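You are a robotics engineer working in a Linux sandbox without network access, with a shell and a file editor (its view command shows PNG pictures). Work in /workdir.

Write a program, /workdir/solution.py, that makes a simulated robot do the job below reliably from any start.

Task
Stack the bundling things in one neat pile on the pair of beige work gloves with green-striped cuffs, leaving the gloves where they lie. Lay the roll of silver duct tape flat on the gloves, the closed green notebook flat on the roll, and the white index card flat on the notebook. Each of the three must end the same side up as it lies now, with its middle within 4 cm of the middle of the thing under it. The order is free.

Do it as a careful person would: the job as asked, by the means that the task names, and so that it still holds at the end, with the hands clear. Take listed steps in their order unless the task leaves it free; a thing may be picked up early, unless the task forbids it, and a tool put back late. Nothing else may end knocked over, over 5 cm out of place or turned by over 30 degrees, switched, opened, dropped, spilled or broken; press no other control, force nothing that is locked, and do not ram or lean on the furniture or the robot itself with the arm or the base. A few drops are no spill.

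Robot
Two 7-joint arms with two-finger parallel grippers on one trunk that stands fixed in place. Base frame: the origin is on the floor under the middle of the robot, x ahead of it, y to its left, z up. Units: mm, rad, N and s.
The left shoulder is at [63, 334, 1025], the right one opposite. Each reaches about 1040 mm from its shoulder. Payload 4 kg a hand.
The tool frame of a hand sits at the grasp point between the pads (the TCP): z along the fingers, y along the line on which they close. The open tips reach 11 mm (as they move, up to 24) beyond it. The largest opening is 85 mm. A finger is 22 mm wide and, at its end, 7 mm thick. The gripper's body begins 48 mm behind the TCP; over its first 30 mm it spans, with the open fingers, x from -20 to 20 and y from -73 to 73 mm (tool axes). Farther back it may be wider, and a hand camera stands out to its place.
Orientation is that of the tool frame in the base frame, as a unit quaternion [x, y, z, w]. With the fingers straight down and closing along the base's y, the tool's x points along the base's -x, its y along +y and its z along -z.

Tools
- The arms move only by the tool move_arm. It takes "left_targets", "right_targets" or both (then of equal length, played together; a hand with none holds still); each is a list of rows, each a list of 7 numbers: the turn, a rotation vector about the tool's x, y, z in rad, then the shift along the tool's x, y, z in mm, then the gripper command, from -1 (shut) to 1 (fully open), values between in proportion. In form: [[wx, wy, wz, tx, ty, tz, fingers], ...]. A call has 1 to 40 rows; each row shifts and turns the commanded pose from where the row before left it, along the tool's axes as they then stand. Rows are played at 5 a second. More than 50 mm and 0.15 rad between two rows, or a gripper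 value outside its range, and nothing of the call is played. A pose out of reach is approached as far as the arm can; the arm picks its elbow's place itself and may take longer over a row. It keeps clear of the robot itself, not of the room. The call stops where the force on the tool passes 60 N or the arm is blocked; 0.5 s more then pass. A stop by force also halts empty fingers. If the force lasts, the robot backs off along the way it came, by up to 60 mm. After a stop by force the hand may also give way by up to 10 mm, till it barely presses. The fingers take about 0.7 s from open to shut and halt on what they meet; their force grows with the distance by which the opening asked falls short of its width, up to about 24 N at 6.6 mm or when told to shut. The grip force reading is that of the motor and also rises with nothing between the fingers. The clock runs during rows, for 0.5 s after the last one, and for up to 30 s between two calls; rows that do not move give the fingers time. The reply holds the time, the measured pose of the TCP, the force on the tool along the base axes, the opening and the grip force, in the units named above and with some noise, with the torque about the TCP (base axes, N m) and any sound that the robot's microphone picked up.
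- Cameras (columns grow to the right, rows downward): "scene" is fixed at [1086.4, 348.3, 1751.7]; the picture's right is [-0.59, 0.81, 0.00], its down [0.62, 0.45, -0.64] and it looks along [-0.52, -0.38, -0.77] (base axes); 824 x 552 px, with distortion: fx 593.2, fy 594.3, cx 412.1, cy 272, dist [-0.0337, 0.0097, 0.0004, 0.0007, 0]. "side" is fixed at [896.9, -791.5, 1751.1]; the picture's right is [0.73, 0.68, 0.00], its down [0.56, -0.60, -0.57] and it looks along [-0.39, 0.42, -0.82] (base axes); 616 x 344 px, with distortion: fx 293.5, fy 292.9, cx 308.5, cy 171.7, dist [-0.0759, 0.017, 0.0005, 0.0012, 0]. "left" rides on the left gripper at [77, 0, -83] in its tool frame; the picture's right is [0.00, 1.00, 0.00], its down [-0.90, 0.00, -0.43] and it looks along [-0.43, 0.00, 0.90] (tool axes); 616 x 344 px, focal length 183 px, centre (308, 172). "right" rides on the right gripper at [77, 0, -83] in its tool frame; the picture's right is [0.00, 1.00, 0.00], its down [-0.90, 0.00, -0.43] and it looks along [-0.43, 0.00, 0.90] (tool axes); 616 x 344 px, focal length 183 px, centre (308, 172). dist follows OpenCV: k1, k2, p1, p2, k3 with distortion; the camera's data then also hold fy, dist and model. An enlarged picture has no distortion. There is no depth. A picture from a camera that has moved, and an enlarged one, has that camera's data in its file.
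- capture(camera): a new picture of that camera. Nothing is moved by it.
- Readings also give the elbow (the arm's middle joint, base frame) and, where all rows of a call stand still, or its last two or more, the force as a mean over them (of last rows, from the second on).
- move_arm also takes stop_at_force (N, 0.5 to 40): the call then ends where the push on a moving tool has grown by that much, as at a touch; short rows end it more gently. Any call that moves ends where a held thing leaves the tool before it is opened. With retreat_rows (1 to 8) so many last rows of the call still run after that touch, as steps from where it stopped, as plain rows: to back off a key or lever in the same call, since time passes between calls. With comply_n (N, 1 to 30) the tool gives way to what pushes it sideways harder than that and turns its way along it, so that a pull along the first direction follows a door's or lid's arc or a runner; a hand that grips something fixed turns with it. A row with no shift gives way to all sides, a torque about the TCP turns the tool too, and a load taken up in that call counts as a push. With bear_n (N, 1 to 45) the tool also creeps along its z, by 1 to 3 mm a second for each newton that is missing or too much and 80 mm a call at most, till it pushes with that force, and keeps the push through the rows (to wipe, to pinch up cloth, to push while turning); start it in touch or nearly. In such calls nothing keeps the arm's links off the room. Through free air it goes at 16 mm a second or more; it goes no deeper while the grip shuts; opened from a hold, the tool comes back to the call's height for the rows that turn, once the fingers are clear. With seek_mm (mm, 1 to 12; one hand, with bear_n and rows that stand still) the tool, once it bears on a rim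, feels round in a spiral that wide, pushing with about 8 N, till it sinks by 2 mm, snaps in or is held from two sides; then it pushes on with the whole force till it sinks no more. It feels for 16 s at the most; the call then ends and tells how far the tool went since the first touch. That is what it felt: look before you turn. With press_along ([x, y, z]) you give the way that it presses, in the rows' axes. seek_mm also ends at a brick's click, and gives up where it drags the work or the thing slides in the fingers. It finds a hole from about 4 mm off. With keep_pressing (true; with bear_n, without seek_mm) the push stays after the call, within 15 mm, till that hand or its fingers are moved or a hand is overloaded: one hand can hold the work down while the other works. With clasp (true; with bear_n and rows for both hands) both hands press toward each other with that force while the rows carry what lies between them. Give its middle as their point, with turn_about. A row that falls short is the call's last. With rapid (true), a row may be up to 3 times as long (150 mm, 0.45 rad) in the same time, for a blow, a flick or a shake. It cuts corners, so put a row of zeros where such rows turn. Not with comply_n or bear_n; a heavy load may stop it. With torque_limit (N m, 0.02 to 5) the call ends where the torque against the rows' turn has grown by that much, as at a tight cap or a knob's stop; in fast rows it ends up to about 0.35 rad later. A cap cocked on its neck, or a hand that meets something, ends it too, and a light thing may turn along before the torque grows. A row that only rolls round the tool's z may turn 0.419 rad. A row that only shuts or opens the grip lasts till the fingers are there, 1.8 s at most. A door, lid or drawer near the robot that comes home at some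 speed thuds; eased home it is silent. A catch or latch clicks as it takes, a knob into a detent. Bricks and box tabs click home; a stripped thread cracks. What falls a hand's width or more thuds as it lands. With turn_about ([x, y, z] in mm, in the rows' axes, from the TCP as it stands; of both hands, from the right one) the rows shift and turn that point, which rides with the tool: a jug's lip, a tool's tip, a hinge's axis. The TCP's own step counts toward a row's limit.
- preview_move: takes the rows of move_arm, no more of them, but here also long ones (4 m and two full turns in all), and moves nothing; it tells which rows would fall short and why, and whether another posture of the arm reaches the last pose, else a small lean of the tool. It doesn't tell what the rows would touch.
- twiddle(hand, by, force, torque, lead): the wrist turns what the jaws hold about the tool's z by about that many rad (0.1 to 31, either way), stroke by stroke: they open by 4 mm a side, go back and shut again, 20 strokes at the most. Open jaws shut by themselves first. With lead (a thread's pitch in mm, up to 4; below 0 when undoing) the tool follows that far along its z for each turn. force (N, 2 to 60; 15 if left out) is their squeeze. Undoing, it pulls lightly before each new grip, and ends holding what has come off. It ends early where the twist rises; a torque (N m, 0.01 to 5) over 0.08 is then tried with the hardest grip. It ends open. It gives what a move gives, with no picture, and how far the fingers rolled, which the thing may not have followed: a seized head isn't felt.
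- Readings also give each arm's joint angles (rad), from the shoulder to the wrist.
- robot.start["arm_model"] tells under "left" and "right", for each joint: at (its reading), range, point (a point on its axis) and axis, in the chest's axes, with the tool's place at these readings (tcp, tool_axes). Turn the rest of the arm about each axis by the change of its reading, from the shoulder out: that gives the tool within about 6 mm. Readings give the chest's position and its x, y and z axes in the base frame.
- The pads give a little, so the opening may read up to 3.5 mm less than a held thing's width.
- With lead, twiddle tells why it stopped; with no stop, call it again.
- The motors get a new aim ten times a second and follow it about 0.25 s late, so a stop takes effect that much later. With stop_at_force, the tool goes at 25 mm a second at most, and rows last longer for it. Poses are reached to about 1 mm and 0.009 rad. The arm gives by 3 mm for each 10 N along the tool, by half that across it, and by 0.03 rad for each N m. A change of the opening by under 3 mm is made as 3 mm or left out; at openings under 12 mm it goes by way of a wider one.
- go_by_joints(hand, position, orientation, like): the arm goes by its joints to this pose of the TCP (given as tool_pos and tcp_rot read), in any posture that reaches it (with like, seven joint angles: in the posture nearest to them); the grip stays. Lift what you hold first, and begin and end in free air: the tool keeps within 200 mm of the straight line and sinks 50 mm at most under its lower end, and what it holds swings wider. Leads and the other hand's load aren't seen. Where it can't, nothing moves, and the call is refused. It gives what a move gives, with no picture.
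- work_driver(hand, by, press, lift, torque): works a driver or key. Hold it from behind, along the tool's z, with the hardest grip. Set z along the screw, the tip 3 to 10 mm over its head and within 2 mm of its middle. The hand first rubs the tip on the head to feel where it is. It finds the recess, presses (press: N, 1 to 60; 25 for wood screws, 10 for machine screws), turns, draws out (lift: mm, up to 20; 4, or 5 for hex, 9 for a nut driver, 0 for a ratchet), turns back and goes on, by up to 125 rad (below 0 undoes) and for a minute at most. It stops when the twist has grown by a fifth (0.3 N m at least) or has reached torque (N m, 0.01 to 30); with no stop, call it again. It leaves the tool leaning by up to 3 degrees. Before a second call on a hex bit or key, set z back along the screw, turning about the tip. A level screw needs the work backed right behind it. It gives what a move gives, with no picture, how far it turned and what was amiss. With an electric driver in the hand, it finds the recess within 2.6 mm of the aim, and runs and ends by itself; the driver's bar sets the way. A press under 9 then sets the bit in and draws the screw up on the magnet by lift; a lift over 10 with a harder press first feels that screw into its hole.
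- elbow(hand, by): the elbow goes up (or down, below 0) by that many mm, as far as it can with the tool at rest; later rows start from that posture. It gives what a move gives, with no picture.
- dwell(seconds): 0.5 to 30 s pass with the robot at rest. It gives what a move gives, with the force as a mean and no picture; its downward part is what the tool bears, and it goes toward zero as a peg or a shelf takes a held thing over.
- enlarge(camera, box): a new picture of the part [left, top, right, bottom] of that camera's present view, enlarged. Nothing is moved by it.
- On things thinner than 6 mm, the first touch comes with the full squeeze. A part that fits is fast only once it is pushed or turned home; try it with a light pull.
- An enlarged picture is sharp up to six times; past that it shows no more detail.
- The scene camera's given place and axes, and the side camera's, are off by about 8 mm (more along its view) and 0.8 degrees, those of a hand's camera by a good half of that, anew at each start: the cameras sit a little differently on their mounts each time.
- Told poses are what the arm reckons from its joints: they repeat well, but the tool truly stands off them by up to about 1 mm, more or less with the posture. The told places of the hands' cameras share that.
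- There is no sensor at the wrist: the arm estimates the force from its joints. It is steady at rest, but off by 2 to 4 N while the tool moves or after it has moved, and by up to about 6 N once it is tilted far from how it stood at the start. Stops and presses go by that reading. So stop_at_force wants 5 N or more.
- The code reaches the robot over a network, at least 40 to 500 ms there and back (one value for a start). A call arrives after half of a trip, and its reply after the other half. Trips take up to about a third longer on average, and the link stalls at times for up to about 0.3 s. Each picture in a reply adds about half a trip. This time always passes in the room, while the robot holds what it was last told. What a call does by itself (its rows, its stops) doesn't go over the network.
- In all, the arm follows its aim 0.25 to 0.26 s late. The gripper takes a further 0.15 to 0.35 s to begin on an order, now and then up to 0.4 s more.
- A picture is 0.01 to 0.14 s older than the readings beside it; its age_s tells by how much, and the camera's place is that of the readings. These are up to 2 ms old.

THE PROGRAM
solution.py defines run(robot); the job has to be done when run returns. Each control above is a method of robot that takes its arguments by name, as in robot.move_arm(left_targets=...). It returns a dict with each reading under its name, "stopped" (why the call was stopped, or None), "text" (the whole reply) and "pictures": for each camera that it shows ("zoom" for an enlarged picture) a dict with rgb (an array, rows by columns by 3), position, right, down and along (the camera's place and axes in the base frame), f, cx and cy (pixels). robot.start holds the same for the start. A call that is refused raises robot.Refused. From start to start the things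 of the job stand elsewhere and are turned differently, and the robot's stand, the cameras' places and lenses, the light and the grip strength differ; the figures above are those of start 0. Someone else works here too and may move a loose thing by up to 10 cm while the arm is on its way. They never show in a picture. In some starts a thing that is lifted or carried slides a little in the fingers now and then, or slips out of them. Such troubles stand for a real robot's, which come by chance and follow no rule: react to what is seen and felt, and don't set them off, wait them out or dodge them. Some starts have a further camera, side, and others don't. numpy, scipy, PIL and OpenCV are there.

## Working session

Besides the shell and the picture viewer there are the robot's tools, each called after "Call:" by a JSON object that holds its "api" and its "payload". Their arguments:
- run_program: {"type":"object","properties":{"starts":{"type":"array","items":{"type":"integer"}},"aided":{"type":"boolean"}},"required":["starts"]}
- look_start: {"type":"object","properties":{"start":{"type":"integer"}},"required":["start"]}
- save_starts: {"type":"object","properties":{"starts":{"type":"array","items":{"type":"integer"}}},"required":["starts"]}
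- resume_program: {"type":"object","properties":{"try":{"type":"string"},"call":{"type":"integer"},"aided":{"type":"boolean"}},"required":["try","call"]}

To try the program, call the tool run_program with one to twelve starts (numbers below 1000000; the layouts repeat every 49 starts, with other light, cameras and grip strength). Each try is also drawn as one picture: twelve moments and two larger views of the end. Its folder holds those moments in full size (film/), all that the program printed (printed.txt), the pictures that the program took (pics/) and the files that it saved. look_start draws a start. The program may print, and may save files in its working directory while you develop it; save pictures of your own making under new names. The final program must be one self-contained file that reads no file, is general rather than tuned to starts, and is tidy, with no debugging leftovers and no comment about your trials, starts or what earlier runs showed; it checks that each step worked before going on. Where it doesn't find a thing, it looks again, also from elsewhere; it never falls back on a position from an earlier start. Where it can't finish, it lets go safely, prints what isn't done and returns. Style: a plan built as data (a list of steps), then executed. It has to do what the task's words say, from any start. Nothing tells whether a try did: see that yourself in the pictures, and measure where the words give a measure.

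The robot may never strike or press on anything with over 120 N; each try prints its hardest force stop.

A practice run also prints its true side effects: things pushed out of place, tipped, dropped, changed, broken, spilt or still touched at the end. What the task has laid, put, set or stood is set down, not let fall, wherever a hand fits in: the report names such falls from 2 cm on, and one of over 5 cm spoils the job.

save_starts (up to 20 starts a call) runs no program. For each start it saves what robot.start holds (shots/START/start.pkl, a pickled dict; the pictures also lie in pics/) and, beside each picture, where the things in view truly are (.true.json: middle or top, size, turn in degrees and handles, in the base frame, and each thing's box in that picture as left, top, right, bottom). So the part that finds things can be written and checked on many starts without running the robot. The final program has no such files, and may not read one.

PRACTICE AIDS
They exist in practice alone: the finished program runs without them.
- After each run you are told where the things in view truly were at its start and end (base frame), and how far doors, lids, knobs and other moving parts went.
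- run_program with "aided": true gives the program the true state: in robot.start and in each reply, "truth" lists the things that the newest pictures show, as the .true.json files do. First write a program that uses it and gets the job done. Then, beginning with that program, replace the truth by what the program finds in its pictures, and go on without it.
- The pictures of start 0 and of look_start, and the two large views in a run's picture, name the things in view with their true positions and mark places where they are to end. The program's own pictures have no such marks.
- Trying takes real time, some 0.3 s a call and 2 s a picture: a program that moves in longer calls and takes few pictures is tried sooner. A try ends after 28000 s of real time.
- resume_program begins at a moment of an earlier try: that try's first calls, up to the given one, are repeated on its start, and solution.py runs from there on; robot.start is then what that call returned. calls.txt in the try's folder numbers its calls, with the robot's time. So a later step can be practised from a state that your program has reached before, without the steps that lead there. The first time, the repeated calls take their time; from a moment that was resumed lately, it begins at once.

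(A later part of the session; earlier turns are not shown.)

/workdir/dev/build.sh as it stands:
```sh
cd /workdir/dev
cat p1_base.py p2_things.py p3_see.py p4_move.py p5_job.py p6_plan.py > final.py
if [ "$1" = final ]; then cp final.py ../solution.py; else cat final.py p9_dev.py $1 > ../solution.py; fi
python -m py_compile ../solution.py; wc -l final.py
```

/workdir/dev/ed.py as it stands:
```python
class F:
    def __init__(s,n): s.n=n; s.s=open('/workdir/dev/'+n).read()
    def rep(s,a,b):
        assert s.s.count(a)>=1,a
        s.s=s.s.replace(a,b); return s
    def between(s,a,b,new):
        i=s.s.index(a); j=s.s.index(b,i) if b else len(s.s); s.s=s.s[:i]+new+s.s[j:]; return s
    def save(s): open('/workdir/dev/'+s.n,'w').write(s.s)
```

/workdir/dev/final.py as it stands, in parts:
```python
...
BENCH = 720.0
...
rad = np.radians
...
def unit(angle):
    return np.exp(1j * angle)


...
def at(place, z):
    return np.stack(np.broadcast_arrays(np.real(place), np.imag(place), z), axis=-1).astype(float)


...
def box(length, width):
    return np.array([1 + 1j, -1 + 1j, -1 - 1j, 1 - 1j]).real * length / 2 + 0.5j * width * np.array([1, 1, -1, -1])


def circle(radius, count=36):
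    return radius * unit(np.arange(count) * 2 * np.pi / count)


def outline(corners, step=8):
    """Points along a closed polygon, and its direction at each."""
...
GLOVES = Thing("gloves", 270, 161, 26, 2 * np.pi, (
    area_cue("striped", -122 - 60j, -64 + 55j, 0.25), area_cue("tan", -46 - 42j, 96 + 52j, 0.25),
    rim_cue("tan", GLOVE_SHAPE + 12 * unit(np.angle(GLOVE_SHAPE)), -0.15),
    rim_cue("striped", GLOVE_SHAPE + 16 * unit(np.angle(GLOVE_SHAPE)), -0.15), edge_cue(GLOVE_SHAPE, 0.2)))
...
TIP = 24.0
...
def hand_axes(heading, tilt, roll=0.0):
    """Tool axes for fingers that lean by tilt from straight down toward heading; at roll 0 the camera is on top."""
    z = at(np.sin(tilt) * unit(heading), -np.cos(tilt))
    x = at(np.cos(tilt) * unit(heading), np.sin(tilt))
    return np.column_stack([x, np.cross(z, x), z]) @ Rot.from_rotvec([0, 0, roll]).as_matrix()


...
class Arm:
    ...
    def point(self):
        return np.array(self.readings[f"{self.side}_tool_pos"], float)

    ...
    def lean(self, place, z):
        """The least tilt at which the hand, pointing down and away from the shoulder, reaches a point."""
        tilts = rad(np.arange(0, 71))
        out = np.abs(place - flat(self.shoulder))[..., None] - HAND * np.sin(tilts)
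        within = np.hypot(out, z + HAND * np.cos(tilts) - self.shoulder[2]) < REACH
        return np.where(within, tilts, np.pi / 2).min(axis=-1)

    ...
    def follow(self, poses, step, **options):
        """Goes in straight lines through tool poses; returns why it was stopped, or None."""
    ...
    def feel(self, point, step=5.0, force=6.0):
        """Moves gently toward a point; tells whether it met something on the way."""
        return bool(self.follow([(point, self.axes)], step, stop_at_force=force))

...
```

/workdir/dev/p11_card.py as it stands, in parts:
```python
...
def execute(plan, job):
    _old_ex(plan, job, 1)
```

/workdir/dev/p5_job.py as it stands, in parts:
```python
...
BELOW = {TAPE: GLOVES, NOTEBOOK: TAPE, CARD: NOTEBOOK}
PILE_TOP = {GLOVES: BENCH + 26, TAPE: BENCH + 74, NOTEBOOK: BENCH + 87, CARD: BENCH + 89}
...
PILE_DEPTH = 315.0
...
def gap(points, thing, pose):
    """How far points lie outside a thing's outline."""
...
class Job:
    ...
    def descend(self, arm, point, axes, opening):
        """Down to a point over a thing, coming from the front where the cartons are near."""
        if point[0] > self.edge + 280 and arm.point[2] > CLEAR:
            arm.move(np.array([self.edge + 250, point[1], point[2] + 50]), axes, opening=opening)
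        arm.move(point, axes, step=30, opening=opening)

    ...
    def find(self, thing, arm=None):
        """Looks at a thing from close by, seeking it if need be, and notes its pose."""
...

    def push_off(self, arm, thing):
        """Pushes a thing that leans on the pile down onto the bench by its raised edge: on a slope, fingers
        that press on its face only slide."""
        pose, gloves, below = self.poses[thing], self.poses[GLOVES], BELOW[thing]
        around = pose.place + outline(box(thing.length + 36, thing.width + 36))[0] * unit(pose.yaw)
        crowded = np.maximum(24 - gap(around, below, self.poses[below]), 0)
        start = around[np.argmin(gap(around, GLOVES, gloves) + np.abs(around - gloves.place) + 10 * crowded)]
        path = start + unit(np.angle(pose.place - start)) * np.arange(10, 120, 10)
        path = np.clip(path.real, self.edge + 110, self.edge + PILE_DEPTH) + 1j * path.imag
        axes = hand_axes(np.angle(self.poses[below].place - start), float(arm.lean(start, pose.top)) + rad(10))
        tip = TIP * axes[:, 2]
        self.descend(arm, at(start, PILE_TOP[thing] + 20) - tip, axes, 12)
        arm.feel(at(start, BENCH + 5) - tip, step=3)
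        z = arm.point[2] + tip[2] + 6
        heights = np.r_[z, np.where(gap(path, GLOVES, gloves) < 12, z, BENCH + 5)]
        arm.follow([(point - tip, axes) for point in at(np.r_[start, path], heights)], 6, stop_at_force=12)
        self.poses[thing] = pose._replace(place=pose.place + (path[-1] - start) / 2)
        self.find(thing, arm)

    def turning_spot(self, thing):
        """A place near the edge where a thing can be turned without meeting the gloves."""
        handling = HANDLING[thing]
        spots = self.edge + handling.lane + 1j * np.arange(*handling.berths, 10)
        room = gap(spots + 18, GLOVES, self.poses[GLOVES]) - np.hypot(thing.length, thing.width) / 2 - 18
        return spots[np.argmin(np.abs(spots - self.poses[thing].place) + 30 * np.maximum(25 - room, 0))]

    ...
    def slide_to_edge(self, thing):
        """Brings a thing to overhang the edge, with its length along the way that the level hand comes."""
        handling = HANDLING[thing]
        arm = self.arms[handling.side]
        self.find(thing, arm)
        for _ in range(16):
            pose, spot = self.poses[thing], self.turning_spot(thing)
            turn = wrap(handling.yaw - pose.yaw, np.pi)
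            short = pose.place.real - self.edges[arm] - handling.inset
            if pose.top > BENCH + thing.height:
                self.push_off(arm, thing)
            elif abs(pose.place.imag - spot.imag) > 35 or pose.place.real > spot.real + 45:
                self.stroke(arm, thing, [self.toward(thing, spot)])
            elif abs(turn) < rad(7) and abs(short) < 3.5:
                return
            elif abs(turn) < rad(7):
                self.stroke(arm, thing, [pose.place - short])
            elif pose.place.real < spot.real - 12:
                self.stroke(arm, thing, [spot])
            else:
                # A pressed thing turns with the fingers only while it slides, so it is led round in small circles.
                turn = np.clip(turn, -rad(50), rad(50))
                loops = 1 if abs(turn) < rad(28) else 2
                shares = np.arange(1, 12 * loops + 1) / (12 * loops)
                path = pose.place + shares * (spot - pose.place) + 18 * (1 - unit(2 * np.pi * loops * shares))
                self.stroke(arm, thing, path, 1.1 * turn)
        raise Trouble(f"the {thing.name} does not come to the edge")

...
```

```bash
cd /workdir/runs/019_start23; grep -n -E "push_off|SEE.*card|RECOVER" log.txt | cut -c1-220 | tail -50; ls; ls film
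```

```text
206:SEE#214 card find<push_off<slide_to (661,166) -28d top=749 fit=0.96 e=(-1,2,0) z=718-752 t=12 LEAN 
207:#215 500s l move<descend<push_off<slide_to_edge p=[705.5  86.3 853.8] z=[ 12.3 -12.4 -98.5] F=[ 0.1 -1.2 -1. ] o=11.9 elb=1255 q=[ 0.2  1.  -0.4  0.9  0.3  1.1  0.3] 
208:#216 506s l feel<push_off<slide_to_edge p=[705.5  85.7 771.9] z=[ 12.1 -12.3 -98.5] F=[-0.8  0.7  1.6] o=11.9 elb=1218 q=[ 0.2  1.1 -0.4  1.   0.3  0.9  0.3] STOP stopped in row 30 (left hand): the force on the tool 
209:#217 510s l push_off<slide_to_edge p=[684.2 121.9 771.3] z=[ 13.  -13.1 -98.3] F=[-0.5 -1.4  2.1] o=11.9 elb=1245 q=[ 0.1  1.  -0.4  1.2  0.3  0.8  0.3] STOP stopped in row 15 (left hand): the force on the tool chang
210:#218 512s l move<rise<look_at<find<push_off<slide_to_edge p=[684.8 120.6 878.5] z=[ 11.8 -13.  -98.4] F=[ 0.7 -0.8  1.4] o=11.9 elb=1287 q=[ 0.1  0.9 -0.4  1.1  0.3  1.1  0.4] 
211:#219 514s l move<look_at<find<push_off<slide_to_edge p=[ 559.2  230.8 1036.7] z=[ 13.2  -2.4 -99.1] F=[ 1.9 -1.9  0.4] o=85.0 elb=1411 q=[ 0.   0.4 -0.3  1.4  0.1  1.2 -0.1] 
212:SEE#220 card find<push_off<slide_to (660,167) -28d top=749 fit=0.94 e=(-3,3,0) z=718-752 t=12 LEAN 
213:#221 518s l move<descend<push_off<slide_to_edge p=[704.5  84.4 851.9] z=[ 11.7 -12.6 -98.5] F=[-0.7 -1.2  1.1] o=11.9 elb=1253 q=[ 0.2  1.  -0.4  0.9  0.3  1.1  0.3] 
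214:#222 525s l feel<push_off<slide_to_edge p=[707.2  87.1 772.1] z=[ 11.7 -12.6 -98.5] F=[ 0.  -1.1  0.9] o=11.9 elb=1216 q=[ 0.2  1.1 -0.4  1.   0.3  0.9  0.3] STOP stopped in row 30 (left hand): the force on the tool 
215:#223 529s l push_off<slide_to_edge p=[683.3 122.9 770.8] z=[ 12.3 -12.7 -98.4] F=[-0.9  1.1  2.6] o=11.9 elb=1244 q=[ 0.1  1.  -0.4  1.2  0.3  0.8  0.3] STOP stopped in row 15 (left hand): the force on the tool chang
216:#224 530s l move<rise<look_at<find<push_off<slide_to_edge p=[684.5 122.7 880.5] z=[ 12.3 -12.7 -98.4] F=[ 0.8 -1.6  0.5] o=11.9 elb=1290 q=[ 0.1  0.9 -0.4  1.1  0.3  1.1  0.4] 
217:#225 532s l move<look_at<find<push_off<slide_to_edge p=[ 559.3  229.9 1036.8] z=[ 13.2  -2.5 -99.1] F=[ 1.1 -0.2  0.7] o=85.0 elb=1411 q=[ 0.   0.4 -0.3  1.4  0.1  1.2 -0.1] 
218:SEE#226 card find<push_off<slide_to (665,166) -30d top=748 fit=0.85 e=(1,0,0) z=718-751 t=13  
219:#227 537s l move<descend<push_off<slide_to_edge p=[705.8  83.7 852.2] z=[ 11.7 -12.6 -98.5] F=[ 0.1 -0.9  1.3] o=11.5 elb=1252 q=[ 0.2  1.  -0.4  0.9  0.3  1.1  0.3] 
220:#228 544s l feel<push_off<slide_to_edge p=[704.8  84.  772.1] z=[ 11.5 -12.5 -98.5] F=[-1.5 -1.7  0. ] o=11.5 elb=1217 q=[ 0.2  1.1 -0.4  1.   0.3  0.9  0.3] STOP stopped in row 30 (left hand): the force on the tool 
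221:#229 548s l push_off<slide_to_edge p=[687.8 120.6 771.9] z=[ 12.  -12.5 -98.5] F=[0.4 0.2 2.5] o=11.5 elb=1240 q=[ 0.1  1.  -0.4  1.2  0.3  0.8  0.3] STOP stopped in row 14 (left hand): the force on the tool changed 
222:#230 550s l move<rise<look_at<find<push_off<slide_to_edge p=[687.8 120.2 879.5] z=[ 11.9 -12.7 -98.5] F=[ 0.7 -2.1  0.6] o=11.5 elb=1286 q=[ 0.1  0.9 -0.4  1.1  0.3  1.1  0.4] 
223:#231 552s l move<look_at<find<push_off<slide_to_edge p=[ 566.2  230.  1035.4] z=[ 12.4  -2.5 -99.2] F=[-0.3 -1.7 -1.7] o=85.3 elb=1407 q=[ 0.   0.4 -0.3  1.4  0.1  1.2 -0.1] 
224:SEE#232 card find<push_off<slide_to (666,167) -31d top=748 fit=0.82 e=(2,0,-1) z=718-751 t=13  
225:#233 556s l move<descend<push_off<slide_to_edge p=[706.4  83.2 853.2] z=[ 11.8 -12.4 -98.5] F=[-1.4 -0.3  0.5] o=11.9 elb=1253 q=[ 0.2  1.  -0.4  0.9  0.3  1.1  0.3] 
226:#234 563s l feel<push_off<slide_to_edge p=[706.8  83.2 772.1] z=[ 11.8 -12.4 -98.5] F=[ 0.3 -0.8  1.9] o=11.9 elb=1216 q=[ 0.2  1.1 -0.4  1.   0.3  0.9  0.3] STOP stopped in row 31 (left hand): the force on the tool 
227:#235 567s l push_off<slide_to_edge p=[687.6 121.4 771.7] z=[ 13.  -13.1 -98.3] F=[-0.3  0.   2.8] o=11.9 elb=1243 q=[ 0.1  1.  -0.4  1.2  0.3  0.8  0.3] STOP stopped in row 15 (left hand): the force on the tool chang
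228:#236 569s l move<rise<look_at<find<push_off<slide_to_edge p=[687.7 120.6 879.4] z=[ 12.5 -12.4 -98.4] F=[ 0.7 -3.2  0. ] o=11.9 elb=1287 q=[ 0.1  0.9 -0.4  1.1  0.3  1.1  0.4] 
229:#237 571s l move<look_at<find<push_off<slide_to_edge p=[ 567.6  231.6 1036.1] z=[ 12.7  -2.9 -99.1] F=[-0.6 -0.7  0.8] o=85.3 elb=1407 q=[ 0.   0.4 -0.3  1.4  0.1  1.2 -0.1] 
230:SEE#238 card find<push_off<slide_to (667,167) -31d top=748 fit=0.84 e=(2,0,-1) z=718-751 t=12  
231:#239 574s l move<descend<push_off<slide_to_edge p=[708.3  82.8 852.1] z=[ 12.3 -12.2 -98.5] F=[-0.2 -2.   0.2] o=11.9 elb=1251 q=[ 0.2  1.  -0.4  0.9  0.3  1.1  0.3] 
232:#240 581s l feel<push_off<slide_to_edge p=[708.1  83.6 772. ] z=[ 12.5 -12.3 -98.4] F=[-0.1 -3.1  3.2] o=11.9 elb=1217 q=[ 0.2  1.1 -0.4  1.   0.3  0.9  0.3] STOP stopped in row 30 (left hand): the force on the tool 
233:#241 585s l push_off<slide_to_edge p=[690.1 122.  771.9] z=[ 12.5 -13.2 -98.3] F=[-0.7  0.5  1. ] o=11.9 elb=1240 q=[ 0.1  1.  -0.4  1.2  0.3  0.8  0.3] STOP stopped in row 15 (left hand): the force on the tool chang
234:#242 587s l move<rise<look_at<find<push_off<slide_to_edge p=[690.8 120.8 878.5] z=[ 12.  -12.3 -98.5] F=[-1.1 -2.5  0.6] o=11.9 elb=1283 q=[ 0.1  0.9 -0.4  1.   0.3  1.1  0.4] 
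235:#243 589s l move<look_at<find<push_off<slide_to_edge p=[ 568.6  232.5 1035.8] z=[ 12.9  -3.1 -99.1] F=[-0.3 -2.5 -0.5] o=85.3 elb=1407 q=[ 0.   0.4 -0.3  1.4  0.1  1.2 -0.1] 
236:SEE#244 card find<push_off<slide_to (667,168) -31d top=748 fit=0.83 e=(2,1,0) z=718-751 t=12  
237:#245 593s l move<descend<push_off<slide_to_edge p=[707.2  83.4 852.5] z=[ 11.2 -12.8 -98.5] F=[-0.7 -0.5  1. ] o=11.9 elb=1250 q=[ 0.2  1.  -0.4  0.9  0.3  1.1  0.3] 
238:#246 600s l feel<push_off<slide_to_edge p=[707.   83.6 771.9] z=[ 11.2 -12.8 -98.5] F=[ 0.5 -0.2  2.5] o=11.9 elb=1215 q=[ 0.2  1.1 -0.4  1.   0.3  0.9  0.3] STOP stopped in row 30 (left hand): the force on the tool 
239:#247 603s l push_off<slide_to_edge p=[687.8 122.1 771.5] z=[ 12.7 -12.8 -98.4] F=[-1.4 -0.9  2. ] o=11.9 elb=1242 q=[ 0.1  1.  -0.4  1.2  0.3  0.8  0.3] STOP stopped in row 15 (left hand): the force on the tool chang
240:#248 605s l move<rise<look_at<find<push_off<slide_to_edge p=[688.9 121.2 880.1] z=[ 12.3 -12.2 -98.5] F=[2.  0.  0.5] o=11.9 elb=1286 q=[ 0.1  0.9 -0.4  1.1  0.3  1.1  0.4] 
241:#249 607s l move<look_at<find<push_off<slide_to_edge p=[ 567.5  233.  1034.9] z=[ 12.5  -3.  -99.2] F=[ 0.5 -1.3  0.2] o=85.0 elb=1407 q=[ 0.   0.4 -0.3  1.4  0.1  1.2 -0.1] 
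242:SEE#250 card find<push_off<slide_to (667,168) -31d top=748 fit=0.83 e=(1,1,0) z=718-751 t=12  
243:#251 610s l move<descend<push_off<slide_to_edge p=[708.6  82.8 853. ] z=[ 12.3 -12.6 -98.4] F=[ 1.  -0.5  1.2] o=11.5 elb=1252 q=[ 0.2  1.  -0.4  0.9  0.3  1.1  0.4] 
244:#252 617s l feel<push_off<slide_to_edge p=[706.1  85.5 772.1] z=[ 12.1 -12.6 -98.5] F=[ 0.7 -2.4  2. ] o=11.5 elb=1219 q=[ 0.2  1.1 -0.4  1.   0.3  0.9  0.3] STOP stopped in row 30 (left hand): the force on the tool 
245:#253 621s l push_off<slide_to_edge p=[689.  121.9 771.8] z=[ 12.2 -12.3 -98.5] F=[-0.1 -0.4  3.3] o=11.5 elb=1240 q=[ 0.1  1.  -0.4  1.2  0.3  0.8  0.4] STOP stopped in row 15 (left hand): the force on the tool chang
246:#254 623s l move<rise<look_at<find<push_off<slide_to_edge p=[689.8 121.6 879.2] z=[ 11.8 -12.3 -98.5] F=[ 0.6  0.3 -0.5] o=11.5 elb=1284 q=[ 0.1  0.9 -0.4  1.   0.3  1.1  0.4] 
247:#255 625s l move<look_at<find<push_off<slide_to_edge p=[ 568.6  232.1 1036.4] z=[ 13.   -2.5 -99.1] F=[-0.3 -0.8 -1.1] o=85.3 elb=1407 q=[ 0.   0.4 -0.3  1.4  0.1  1.2 -0.1] 
248:SEE#256 card find<push_off<slide_to (668,168) -32d top=736 fit=0.99 e=(2,0,-1) z=718-751 t=14 LEAN 
249:#257 629s l move<descend<push_off<slide_to_edge p=[706.1  83.3 853.2] z=[ 11.7 -12.6 -98.5] F=[ 1.4 -1.7  0.3] o=11.9 elb=1253 q=[ 0.2  1.  -0.4  0.9  0.3  1.1  0.3] 
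250:#258 636s l feel<push_off<slide_to_edge p=[705.9  83.2 771.7] z=[ 11.7 -12.6 -98.5] F=[-0.4 -0.7  2. ] o=11.9 elb=1217 q=[ 0.2  1.1 -0.4  1.   0.3  0.9  0.3] STOP stopped in row 30 (left hand): the force on the tool 
251:#259 639s l push_off<slide_to_edge p=[689.  122.6 771.8] z=[ 12.1 -12.8 -98.4] F=[-0.9 -1.2  2.2] o=11.9 elb=1240 q=[ 0.1  1.  -0.4  1.2  0.3  0.8  0.3] STOP stopped in row 15 (left hand): the force on the tool chang
252:#260 642s l move<rise<look_at<find<push_off<slide_to_edge p=[689.2 122.3 878.8] z=[ 12.3 -12.8 -98.4] F=[ 0.  -0.2  0.6] o=11.9 elb=1285 q=[ 0.1  0.9 -0.4  1.1  0.3  1.1  0.4] 
253:#261 644s l move<look_at<find<push_off<slide_to_edge p=[ 570.7  232.5 1023.6] z=[ 12.8  -2.3 -99.1] F=[ 0.5 -2.6  0.8] o=85.3 elb=1405 q=[ 0.   0.4 -0.3  1.4  0.1  1.2 -0.1] 
254:SEE#262 card find<push_off<slide_to (669,168) -32d top=735 fit=0.94 e=(2,0,0) z=718-751 t=12 LEAN 
255:RECOVER the card does not come to the edge
calls.txt
film
film.png
log.txt
near.pkl
pics
printed.txt
solution.py
00_0s.png
01_28s.png
02_60s.png
03_82s.png
04_110s.png
05_144s.png
06_198s.png
07_258s.png
08_334s.png
09_420s.png
10_525s.png
11_647s.png
```

View /workdir/runs/019_start23/film/10_525s.png

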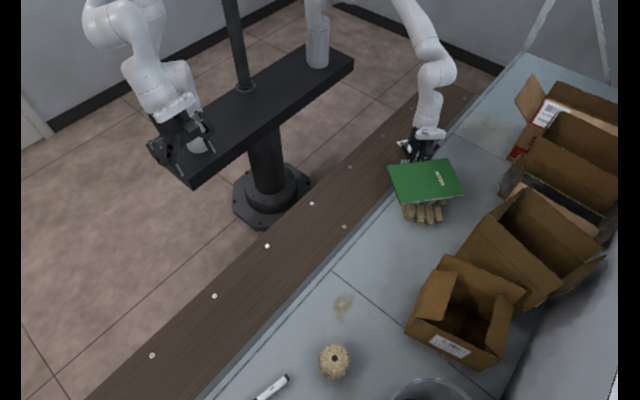

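```bash
cd /workdir/runs/019_start23; ls pics | tail -8; grep -E "SEE.*(gloves|notebook|tape)" log.txt | tail -6 | cut -c1-170; grep -E "SEE.*card" log.txt | tail -22 | head -8| cut -c1-170; grep -E "push_off<slide_to_edge p" calls.txt | head -2; sed -n 218,220p calls.txt | cut -c1-400
```

```text
287_left.json
287_left.png
293_left.json
293_left.png
300_left.json
300_left.png
306_left.json
306_left.png
SEE#108 notebook still_there<stroke<sli (534,-612) 33d top=733 fit=0.84 e=(-2,1,-0) z=720-733 t=0  
SEE#111 notebook still_there<stroke<sli (532,-612) 33d top=733 fit=0.90 e=(-2,1,-0) z=720-733 t=0  
SEE#115 tape find<watch_pile (782,8) -2d top=794 fit=0.98 e=(2,-0,-1) z=746-794 t=0  
SEE#127 notebook still_there<lay (784,11) 53d top=826 fit=0.75 e=(0,1,-0) z=811-827 t=1  
SEE#136 notebook find<centre (781,8) 50d top=807 fit=0.78 e=(0,1,0) z=794-807 t=0  
SEE#143 notebook find<watch_pile (780,7) 50d top=807 fit=0.71 e=(-1,-0,0) z=794-807 t=0  
SEE#50 card still_there<stroke<sli (551,316) -22d top=722 fit=1.11 e=(2,1,-1) z=720-722 t=0  
SEE#53 card still_there<stroke<sli (517,316) -22d top=722 fit=1.12 e=(1,1,-0) z=720-722 t=0  
SEE#138 card find (517,315) -22d top=722 fit=1.05 e=(1,0,0) z=720-722 t=0  
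SEE#140 card find<slide_to_edge (517,315) -22d top=722 fit=1.06 e=(1,0,0) z=720-722 t=0  
SEE#164 card find (673,134) -33d top=735 fit=0.84 e=(1,0,0) z=718-760 t=16 LEAN 
SEE#166 card find<slide_to_edge (671,136) -34d top=748 fit=0.85 e=(-1,2,-1) z=718-760 t=16 LEAN 
SEE#172 card find<push_off<slide_to (667,144) -30d top=749 fit=0.95 e=(-1,2,-1) z=718-757 t=15 LEAN 
SEE#178 card find<push_off<slide_to (666,146) -28d top=749 fit=0.97 e=(-1,3,-0) z=718-757 t=14 LEAN 
218 512.4 s move_arm
219 514.3 s move_arm
220 514.5 s capture
```

```bash
cd /workdir/dev; python - <<'E'
from ed import F
F('p5_job.py').rep("z = arm.point[2] + tip[2] + 6","z = arm.point[2] + tip[2] + 1.5").save()
E
sed -i 's/_old_ex(plan, job, 1)/_old_ex(plan, job, 2)/' p11_card.py; sh build.sh p11_card.py
```

```text
1043 final.py
```

Call:
{"api": "run_program", "payload": {"starts": [23,39,36], "aided": true}}

```text
start 23: the program ran to its end; ended at 763 s after 342 calls; force stops 0; side effects: none; picture: runs/020_start23/film.png
truly, at the start (base frame, mm): duct tape middle [793.0, -450.0, 744.0], turned 174.0 degrees; work gloves middle [772.0, 12.0, 733.0], turned -48.0 degrees; notebook middle [567.0, -569.0, 726.0], turned -137.0 degrees; bundle card middle [632.0, 254.0, 721.0], turned 146.0 degrees; ball of twine middle [890.0, -580.0, 755.0], turned -90.0 degrees; marker pen middle [810.0, -740.0, 729.0], turned -102.0 degrees
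truly, at the end (base frame, mm): duct tape middle [779.0, 10.0, 770.0], turned -149.0 degrees; work gloves middle [772.0, 12.0, 733.0], turned -48.0 degrees; notebook middle [777.0, 12.0, 801.0], turned -40.0 degrees; bundle card middle [774.0, 17.0, 808.0], turned 141.0 degrees
truly, parts that move: red carton top front flap turns from 90 (shut) to 0 (open) degrees: -52.1 at the start, -52.1 to -52.1 on the way, -52.1 at the end; green-marked carton top front flap turns from 90 (shut) to 0 (open) degrees: -1 at the start, -1 to -1 on the way, -1 at the end; foil-lined carton top front flap turns from 90 (shut) to 0 (open) degrees: -35 at the start, -35 to -35 on the way, -35 at the end; red carton top right flap turns from 90 (shut) to 0 (open) degrees: 50.2 at the start, 50.2 to 50.2 on the way, 50.2 at the end; green-marked carton tape length turns from 0 (shut) to 165 (open) degrees: -90.2 at the start, -90.2 to -90.2 on the way, -90.2 at the end; red carton tape length turns from 0 (shut) to 165 (open) degrees: -0.1 at the start, -0.1 to -0.1 on the way, -0.1 at the end; red carton top left flap turns from 90 (shut) to 0 (open) degrees: 27 at the start, 27 to 27 on the way, 27 at the end; small carton top front flap turns from 90 (shut) to 0 (open) degrees: 48 at the start, 48 to 48 on the way, 48 at the end
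TEST DROP card from gloves 111
Trouble in 'lay the card on the notebook': test drop
Trouble in 'slide the card over the edge': the card does not come to the edge
Done: the tape, the notebook and the card lie on the gloves.

start 39: the program ran to its end; ended at 525 s after 265 calls; force stops 0; side effects: none; picture: runs/020_start39/film.png
truly, at the start (base frame, mm): duct tape middle [720.0, -274.0, 744.0], turned -153.0 degrees; work gloves middle [625.0, 19.0, 733.0], turned 109.0 degrees; notebook middle [564.0, -414.0, 726.0], turned 73.0 degrees; bundle card middle [785.0, 504.0, 721.0], turned -7.0 degrees
truly, at the end (base frame, mm): duct tape middle [616.0, 21.0, 770.0], turned -126.0 degrees; work gloves middle [625.0, 19.0, 733.0], turned 109.0 degrees; notebook middle [631.0, 11.0, 801.0], turned 131.0 degrees; bundle card middle [622.0, 24.0, 808.0], turned -48.0 degrees
truly, parts that move: red carton top front flap turns from 90 (shut) to 0 (open) degrees: -52.1 at the start, -52.1 to -52.1 on the way, -52.1 at the end; green-marked carton top front flap turns from 90 (shut) to 0 (open) degrees: -1 at the start, -1 to -1 on the way, -1 at the end; foil-lined carton top front flap turns from 90 (shut) to 0 (open) degrees: -35 at the start, -35 to -35 on the way, -35 at the end; green-marked carton tape length turns from 0 (shut) to 165 (open) degrees: -90.2 at the start, -90.2 to -90.2 on the way, -90.2 at the end; red carton tape length turns from 0 (shut) to 165 (open) degrees: -0.1 at the start, -0.1 to -0.1 on the way, -0.1 at the end; red carton bottom front flap turns from 90 (shut) to 0 (open) degrees: 89.9 at the start, 89.9 to 89.9 on the way, 89.9 at the end; red carton top right flap turns from 90 (shut) to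 0 (open) degrees: 50.2 at the start, 50.2 to 50.2 on the way, 50.2 at the end; red carton top left flap turns from 90 (shut) to 0 (open) degrees: 27 at the start, 27 to 27 on the way, 27 at the end
TEST DROP card from gloves 108
Trouble in 'lay the card on the notebook': test drop
Done: the tape, the notebook and the card lie on the gloves.

start 36: the program ran to its end; ended at 451 s after 247 calls; force stops 0; side effects: none; picture: runs/020_start36/film.png
truly, at the start (base frame, mm): duct tape middle [776.0, -267.0, 744.0], turned -57.0 degrees; work gloves middle [593.0, 43.0, 733.0], turned -28.0 degrees; notebook middle [524.0, -490.0, 726.0], turned 38.0 degrees; bundle card middle [797.0, 279.0, 721.0], turned -29.0 degrees; small carton top front flap middle [943.0, -331.0, 875.0], turned to 48.0 degrees (shut 90.0, open 0.0); small carton middle [918.0, -336.0, 789.0], turned -78.0 degrees; ball of twine middle [840.0, -580.0, 755.0], turned -90.0 degrees; foil-lined carton top front flap middle [934.0, 95.0, 906.0], turned to -35.0 degrees (shut 90.0, open 0.0); green-marked carton top front flap middle [933.0, 260.0, 956.0], turned to -1.0 degrees (shut 90.0, open 0.0); small carton tape length middle [916.0, -336.0, 738.0], turned to -90.1 degrees (shut 0.0, open 165.0)
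truly, at the end (base frame, mm): duct tape middle [598.0, 40.0, 770.0], turned -28.0 degrees; work gloves middle [593.0, 43.0, 733.0], turned -28.0 degrees; notebook middle [597.0, 42.0, 801.0], turned -40.0 degrees; bundle card middle [593.0, 47.0, 808.0], turned -40.0 degrees
truly, parts that move: small carton top front flap turns from 90 (shut) to 0 (open) degrees: 48 at the start, 48 to 48 on the way, 48 at the end; foil-lined carton top front flap turns from 90 (shut) to 0 (open) degrees: -35 at the start, -35 to -35 on the way, -35 at the end; green-marked carton top front flap turns from 90 (shut) to 0 (open) degrees: -1 at the start, -1 to -1 on the way, -1 at the end; small carton tape length turns from 0 (shut) to 165 (open) degrees: -90.1 at the start, -90.1 to -90.1 on the way, -90.1 at the end; red carton top front flap turns from 90 (shut) to 0 (open) degrees: -52.1 at the start, -52.1 to -52.1 on the way, -52.1 at the end; red carton top right flap turns from 90 (shut) to 0 (open) degrees: 50.2 at the start, 50.2 to 50.2 on the way, 50.2 at the end; green-marked carton tape length turns from 0 (shut) to 165 (open) degrees: -90.2 at the start, -90.2 to -90.2 on the way, -90.2 at the end; red carton bottom front flap turns from 90 (shut) to 0 (open) degrees: 89.9 at the start, 89.9 to 89.9 on the way, 89.9 at the end
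TEST DROP card from gloves 110
Trouble in 'lay the card on the notebook': test drop
Done: the tape, the notebook and the card lie on the gloves.
```

```bash
cd /workdir/runs/020_start23; grep -E "^#.* push_off<slide_to_edge p|feel<push_off|SEE.*card|RECOVER" log.txt | cut -c1-150 | tail -72 | sed -e 's/elb=.*q=\[[^]]*\]//' | awk 'NR%1==0' | cut -c1-135
```

```text
SEE#46 card still_there<stroke<sli (520,317) -22d top=722 fit=1.12 e=(1,1,1) z=720-722 t=0  
SEE#49 card still_there<stroke<sli (520,317) -22d top=722 fit=1.10 e=(1,1,1) z=720-722 t=0  
SEE#52 card still_there<stroke<sli (515,316) -22d top=722 fit=1.10 e=(1,1,1) z=720-722 t=0  
SEE#149 card find (515,315) -23d top=722 fit=1.03 e=(1,-0,0) z=720-722 t=0  
SEE#151 card find<slide_to_edge (515,316) -23d top=722 fit=1.03 e=(1,1,0) z=720-722 t=0  
RECOVER test drop
SEE#175 card find (669,138) -35d top=735 fit=0.86 e=(0,1,-0) z=718-758 t=16 LEAN 
SEE#177 card find<slide_to_edge (671,137) -35d top=735 fit=0.87 e=(2,-0,-0) z=718-758 t=16 LEAN 
#179 370s l feel<push_off<slide_to_edge p=[684.7  58.8 772.1] z=[ 15.5  -7.9 -98.5] F=[-0.9 -2.4  1.6] o=11.9 elb=1235 q=[ 0.3  1.1 -0.
#180 374s l push_off<slide_to_edge p=[674.3 108.4 771.4] z=[ 16.   -8.4 -98.4] F=[-0.7 -0.3  1.6] o=11.9 elb=1256 q=[ 0.2  1.  -0.3  1.
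SEE#183 card find<push_off<slide_to (655,147) -18d top=736 fit=0.90 e=(1,-0,-1) z=718-754 t=13 LEAN 
#185 389s l feel<push_off<slide_to_edge p=[701.9  74.6 772.1] z=[ 13.5 -11.3 -98.4] F=[ 0.3 -0.4  2.6] o=11.5 elb=1221 q=[ 0.2  1.1 -0.
#186 392s l push_off<slide_to_edge p=[678.7 110.2 770.6] z=[ 14.1 -11.3 -98.4] F=[-0.8  1.2  4.1] o=11.5 elb=1249 q=[ 0.1  1.  -0.4  1.
SEE#189 card find<push_off<slide_to (650,160) -12d top=748 fit=0.81 e=(1,1,-1) z=718-750 t=12  
#191 407s l feel<push_off<slide_to_edge p=[718.1  95.3 772. ] z=[ 10.2 -14.2 -98.5] F=[ 0.5 -0.1  2.4] o=11.9 elb=1203 q=[ 0.1  1.1 -0.
#192 410s l push_off<slide_to_edge p=[686.6 126.9 769.6] z=[ 10.7 -14.  -98.4] F=[ 0.3 -0.2  3. ] o=11.9 elb=1236 q=[ 0.1  1.1 -0.4  1.
SEE#195 card find<push_off<slide_to (645,164) -12d top=748 fit=0.86 e=(1,1,-0) z=718-748 t=11  
#197 424s l feel<push_off<slide_to_edge p=[711.6  99.6 772. ] z=[ 10.2 -13.6 -98.6] F=[ 1.8 -0.8  1. ] o=11.9 elb=1211 q=[ 0.1  1.1 -0.
#198 427s l push_off<slide_to_edge p=[688.2 122.1 770.5] z=[ 11.1 -13.8 -98.4] F=[-0.4 -0.1  2.5] o=11.9 elb=1236 q=[ 0.1  1.1 -0.4  1.
SEE#201 card find<push_off<slide_to (645,164) -12d top=748 fit=0.86 e=(1,1,-0) z=718-748 t=11  
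#203 442s l feel<push_off<slide_to_edge p=[709.5 100.8 772.1] z=[ 10.3 -13.6 -98.5] F=[-0.6 -1.3  1.4] o=11.5 elb=1213 q=[ 0.1  1.1 -0.
#204 445s l push_off<slide_to_edge p=[688.7 122.5 770.4] z=[ 11.  -14.2 -98.4] F=[ 0.6 -0.7  1.4] o=11.5 elb=1236 q=[ 0.1  1.1 -0.4  1.
SEE#207 card find<push_off<slide_to (644,165) -12d top=748 fit=0.87 e=(0,1,-0) z=718-748 t=11  
#209 460s l feel<push_off<slide_to_edge p=[711.1 100.2 772.1] z=[  9.7 -14.  -98.5] F=[ 0.  -0.6  1.1] o=11.9 elb=1210 q=[ 0.1  1.1 -0.
#210 463s l push_off<slide_to_edge p=[688.1 123.1 770.1] z=[ 10.9 -14.6 -98.3] F=[ 0.6 -2.1  1.8] o=11.9 elb=1236 q=[ 0.1  1.1 -0.4  1.
SEE#213 card find<push_off<slide_to (644,165) -12d top=748 fit=0.87 e=(0,1,-0) z=718-748 t=11  
#215 479s l feel<push_off<slide_to_edge p=[711.1 101.3 771.8] z=[  9.9 -13.9 -98.5] F=[-1.3 -0.8  2. ] o=11.5 elb=1211 q=[ 0.1  1.1 -0.
#216 482s l push_off<slide_to_edge p=[687.8 123.8 770.1] z=[ 10.5 -14.6 -98.4] F=[-1.  -0.5  2.2] o=11.5 elb=1235 q=[ 0.1  1.1 -0.4  1.
SEE#219 card find<push_off<slide_to (644,166) -12d top=748 fit=0.87 e=(1,2,-0) z=718-748 t=11  
#221 495s l feel<push_off<slide_to_edge p=[710.4 103.6 772.2] z=[  9.7 -14.5 -98.5] F=[ 0.8 -0.5  0.5] o=11.9 elb=1212 q=[ 0.1  1.1 -0.
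#222 498s l push_off<slide_to_edge p=[687.6 125.  769.8] z=[ 10.9 -13.8 -98.4] F=[-1.4 -0.5  1.2] o=11.9 elb=1237 q=[ 0.1  1.  -0.4  1.
SEE#225 card find<push_off<slide_to (644,166) -12d top=748 fit=0.85 e=(1,1,-0) z=718-748 t=11  
#227 512s l feel<push_off<slide_to_edge p=[711.9 100.8 771.9] z=[ 10.4 -13.9 -98.5] F=[1.1 0.6 2.6] o=11.5 elb=1212 q=[ 0.1  1.1 -0.4  
#228 515s l push_off<slide_to_edge p=[687.  124.1 769.7] z=[ 10.6 -14.5 -98.4] F=[ 1.2 -0.4  3.5] o=11.5 elb=1236 q=[ 0.1  1.1 -0.4  1.
SEE#231 card find<push_off<slide_to (644,166) -12d top=748 fit=0.90 e=(1,1,-0) z=718-747 t=11  
#233 529s l feel<push_off<slide_to_edge p=[709.6 101.2 772.1] z=[ 10.  -13.8 -98.5] F=[ 0.4 -0.1  1. ] o=11.5 elb=1213 q=[ 0.1  1.1 -0.
#234 532s l push_off<slide_to_edge p=[687.  124.2 769.7] z=[ 11.1 -14.3 -98.3] F=[-1.3 -0.1  1.1] o=11.5 elb=1237 q=[ 0.1  1.  -0.4  1.
SEE#237 card find<push_off<slide_to (643,167) -12d top=748 fit=0.87 e=(0,1,-0) z=718-747 t=11  
#239 548s l feel<push_off<slide_to_edge p=[708.5 102.9 772. ] z=[ 10.1 -13.6 -98.6] F=[ 0.8 -0.8  1.2] o=11.9 elb=1215 q=[ 0.1  1.1 -0.
#240 550s l push_off<slide_to_edge p=[686.8 124.6 769.8] z=[ 11.  -14.  -98.4] F=[ 0.1 -0.7  2.9] o=11.9 elb=1237 q=[ 0.1  1.  -0.4  1.
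SEE#243 card find<push_off<slide_to (643,167) -12d top=748 fit=0.85 e=(0,1,-0) z=718-747 t=10  
#245 566s l feel<push_off<slide_to_edge p=[709.6 103.8 771.9] z=[  9.8 -14.3 -98.5] F=[ 0.  -0.5  1.3] o=11.9 elb=1213 q=[ 0.1  1.1 -0.
#246 568s l push_off<slide_to_edge p=[686.9 125.7 769.3] z=[ 11.2 -13.7 -98.4] F=[-0.4 -0.6  1.4] o=11.9 elb=1238 q=[ 0.1  1.  -0.4  1.
SEE#249 card find<push_off<slide_to (643,167) -12d top=748 fit=0.86 e=(0,1,-0) z=718-747 t=10  
#251 583s l feel<push_off<slide_to_edge p=[710.6 103.4 772. ] z=[ 10.  -13.5 -98.6] F=[1.3 0.1 2.4] o=11.5 elb=1212 q=[ 0.1  1.1 -0.4  
#252 586s l push_off<slide_to_edge p=[685.9 125.2 769.4] z=[ 11.3 -13.9 -98.4] F=[-1.  -2.4  1.6] o=11.5 elb=1238 q=[ 0.1  1.  -0.4  1.
SEE#255 card find<push_off<slide_to (643,167) -12d top=748 fit=0.87 e=(-0,1,-0) z=718-747 t=10  
#257 600s l feel<push_off<slide_to_edge p=[709.1 102.9 772.1] z=[ 10.3 -13.7 -98.5] F=[ 0.1 -0.7  2.3] o=11.5 elb=1214 q=[ 0.1  1.1 -0.
#258 603s l push_off<slide_to_edge p=[686.  126.2 769. ] z=[ 10.7 -14.1 -98.4] F=[-2.  -0.3  4.1] o=11.5 elb=1237 q=[ 0.1  1.  -0.4  1.
SEE#261 card find<push_off<slide_to (643,168) -12d top=748 fit=0.87 e=(-0,1,-0) z=718-747 t=10  
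#263 616s l feel<push_off<slide_to_edge p=[707.5 103.6 772.1] z=[  9.7 -13.6 -98.6] F=[ 0.4 -2.4  1.6] o=11.5 elb=1214 q=[ 0.1  1.1 -0.
#264 620s l push_off<slide_to_edge p=[686.1 126.6 768.7] z=[ 10.9 -14.2 -98.4] F=[-0.9  1.2 -0.1] o=11.5 elb=1237 q=[ 0.1  1.  -0.4  1.
SEE#267 card find<push_off<slide_to (640,171) -11d top=722 fit=0.98 e=(0,1,1) z=720-722 t=0  
SEE#270 card still_there<stroke<sli (643,171) -12d top=722 fit=0.99 e=(1,1,0) z=720-722 t=0  
SEE#273 card still_there<stroke<sli (572,272) -14d top=722 fit=1.09 e=(1,2,-1) z=720-722 t=0  
RECOVER the card does not come to the edge
SEE#277 card find (571,271) -13d top=722 fit=1.01 e=(0,1,0) z=720-722 t=0  
SEE#279 card find<slide_to_edge (572,271) -13d top=722 fit=1.00 e=(1,1,0) z=720-722 t=0  
SEE#282 card still_there<stroke<sli (572,272) -13d top=722 fit=1.08 e=(1,2,0) z=720-722 t=0  
SEE#285 card still_there<stroke<sli (552,309) -14d top=722 fit=1.10 e=(0,1,0) z=720-722 t=0  
SEE#288 card still_there<stroke<sli (552,309) -14d top=722 fit=1.08 e=(0,1,0) z=720-722 t=0  
SEE#291 card still_there<stroke<sli (548,320) -22d top=722 fit=1.11 e=(2,1,0) z=720-722 t=0  
SEE#294 card still_there<stroke<sli (548,321) -23d top=722 fit=1.10 e=(2,2,-1) z=720-722 t=0  
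SEE#297 card still_there<stroke<sli (519,320) -21d top=722 fit=1.07 e=(1,0,0) z=720-722 t=0  
SEE#300 card still_there<stroke<sli (519,320) -21d top=722 fit=1.10 e=(1,0,0) z=720-722 t=0  
SEE#303 card still_there<stroke<sli (516,321) -22d top=722 fit=1.09 e=(1,1,-1) z=720-722 t=0  
SEE#318 card still_there<lay (746,34) -40d top=829 fit=0.81 e=(1,-1,-1) z=826-830 t=0  
SEE#330 card find<centre (747,39) -40d top=809 fit=0.92 e=(0,-0,-1) z=807-810 t=0  
SEE#333 card still_there<stroke<cen (748,39) -39d top=809 fit=0.94 e=(0,1,-0) z=807-810 t=0  
SEE#336 card still_there<stroke<cen (775,17) -39d top=809 fit=1.02 e=(1,0,-0) z=807-810 t=0  
SEE#341 card find<centre (774,16) -39d top=809 fit=0.94 e=(0,-1,-0) z=807-810 t=0  
RECOVER None
```

```bash
cd /workdir/dev; python - <<'E'
from ed import F
f=F('p5_job.py')
f.between("    def push_off(self, arm, thing):","    def turning_spot(", '''    def push_off(self, arm, thing, from_bench):
        """Pushes a thing that leans on the pile down by its edge, since fingers that press on a slope only slide.
        The push begins either on the gloves, behind the raised end, or on the bench beside them."""
        pose, gloves, below = self.poses[thing], self.poses[GLOVES], BELOW[thing]
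        around = pose.place + outline(box(thing.length + 36, thing.width + 36))[0] * unit(pose.yaw)
        off_gloves = gap(around, GLOVES, gloves)
        crowded = np.maximum(24 - gap(around, below, self.poses[below]), from_bench * (16 - off_gloves))
        start = around[np.argmin(off_gloves + np.abs(around - gloves.place) + 10 * np.maximum(crowded, 0))]
        path = start + unit(np.angle(pose.place - start)) * np.arange(10, 90, 10)
        path = np.clip(path.real, self.edge + 90, self.edge + PILE_DEPTH) + 1j * path.imag
        to_pile = min(circle(1.0), key=lambda way: gap(start + way, below, self.poses[below]))
        axes = hand_axes(np.angle(to_pile), float(arm.lean(start, pose.top)) + rad(10))
        tip = TIP * axes[:, 2]
        self.descend(arm, at(start, PILE_TOP[thing] + 20) - tip, axes, 12)
        arm.feel(at(start, BENCH + 5) - tip, step=3)
        z = arm.point[2] + tip[2] + 1.5
        arm.follow([(point - tip, axes) for point in at(np.r_[start, path], z)], 6, stop_at_force=12)
        self.poses[thing] = pose._replace(place=pose.place + (path[-1] - start) / 2)
        self.find(thing, arm)

''')
f.rep("for _ in range(16):\n            pose, spot","for attempt in range(16):\n            pose, spot")
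f.rep("self.push_off(arm, thing)\n","self.push_off(arm, thing, from_bench=attempt % 2)\n")
f.save()
E
cat ed.py; grep -n "def turning_spot" p5_job.py; sh build.sh p11_card.py
```

```text
class F:
    def __init__(s,n): s.n=n; s.s=open('/workdir/dev/'+n).read()
    def rep(s,a,b):
        assert s.s.count(a)>=1,a
        s.s=s.s.replace(a,b); return s
    def between(s,a,b,new):
        i=s.s.index(a); j=s.s.index(b,i) if b else len(s.s); s.s=s.s[:i]+new+s.s[j:]; return s
    def save(s): open('/workdir/dev/'+s.n,'w').write(s.s)
365:    def turning_spot(self, thing):
1044 final.py
```

Call:
{"api": "run_program", "payload": {"starts": [23,39], "aided": true}}

```text
start 23: the program ran to its end; ended at 509 s after 254 calls; force stops 0; side effects: none; picture: runs/021_start23/film.png
truly, at the start (base frame, mm): duct tape middle [793.0, -450.0, 744.0], turned 174.0 degrees; work gloves middle [772.0, 12.0, 733.0], turned -48.0 degrees; notebook middle [567.0, -569.0, 726.0], turned -137.0 degrees; bundle card middle [632.0, 254.0, 721.0], turned 146.0 degrees; ball of twine middle [890.0, -580.0, 755.0], turned -90.0 degrees; marker pen middle [810.0, -740.0, 729.0], turned -102.0 degrees
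truly, at the end (base frame, mm): duct tape middle [778.0, 11.0, 770.0], turned -151.0 degrees; work gloves middle [772.0, 12.0, 733.0], turned -48.0 degrees; notebook middle [777.0, 13.0, 801.0], turned -40.0 degrees; bundle card middle [777.0, 15.0, 808.0], turned 142.0 degrees
truly, parts that move: red carton top front flap turns from 90 (shut) to 0 (open) degrees: -52.1 at the start, -52.1 to -52.1 on the way, -52.1 at the end; green-marked carton top front flap turns from 90 (shut) to 0 (open) degrees: -1 at the start, -1 to -1 on the way, -1 at the end; foil-lined carton top front flap turns from 90 (shut) to 0 (open) degrees: -35 at the start, -35 to -35 on the way, -35 at the end; red carton top right flap turns from 90 (shut) to 0 (open) degrees: 50.2 at the start, 50.2 to 50.2 on the way, 50.2 at the end; green-marked carton tape length turns from 0 (shut) to 165 (open) degrees: -90.2 at the start, -90.2 to -90.2 on the way, -90.2 at the end; red carton tape length turns from 0 (shut) to 165 (open) degrees: -0.1 at the start, -0.1 to -0.1 on the way, -0.1 at the end; red carton top left flap turns from 90 (shut) to 0 (open) degrees: 27 at the start, 27 to 27 on the way, 27 at the end; small carton top front flap turns from 90 (shut) to 0 (open) degrees: 48 at the start, 48 to 48 on the way, 48 at the end
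TEST DROP card from gloves 112
Trouble in 'lay the card on the notebook': test drop
Done: the tape, the notebook and the card lie on the gloves.

start 39: the program ran to its end; ended at 493 s after 239 calls; force stops 0; side effects: none; picture: runs/021_start39/film.png
truly, at the start (base frame, mm): duct tape middle [720.0, -274.0, 744.0], turned -153.0 degrees; work gloves middle [625.0, 19.0, 733.0], turned 109.0 degrees; notebook middle [564.0, -414.0, 726.0], turned 73.0 degrees; bundle card middle [785.0, 504.0, 721.0], turned -7.0 degrees
truly, at the end (base frame, mm): duct tape middle [614.0, 21.0, 770.0], turned -125.0 degrees; work gloves middle [625.0, 19.0, 733.0], turned 109.0 degrees; notebook middle [617.0, 19.0, 801.0], turned 140.0 degrees; bundle card middle [607.0, 30.0, 808.0], turned -40.0 degrees
truly, parts that move: red carton top front flap turns from 90 (shut) to 0 (open) degrees: -52.1 at the start, -52.1 to -52.1 on the way, -52.1 at the end; green-marked carton top front flap turns from 90 (shut) to 0 (open) degrees: -1 at the start, -1 to -1 on the way, -1 at the end; foil-lined carton top front flap turns from 90 (shut) to 0 (open) degrees: -35 at the start, -35 to -35 on the way, -35 at the end; green-marked carton tape length turns from 0 (shut) to 165 (open) degrees: -90.2 at the start, -90.2 to -90.2 on the way, -90.2 at the end; red carton bottom front flap turns from 90 (shut) to 0 (open) degrees: 89.9 at the start, 89.9 to 89.9 on the way, 89.9 at the end; red carton top right flap turns from 90 (shut) to 0 (open) degrees: 50.2 at the start, 50.2 to 50.2 on the way, 50.2 at the end; red carton top left flap turns from 90 (shut) to 0 (open) degrees: 27 at the start, 27 to 27 on the way, 27 at the end; small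 carton top front flap turns from 90 (shut) to 0 (open) degrees: 48 at the start, 48 to 48 on the way, 48 at the end
TEST DROP card from gloves 112
Trouble in 'lay the card on the notebook': test drop
Done: the tape, the notebook and the card lie on the gloves.
```

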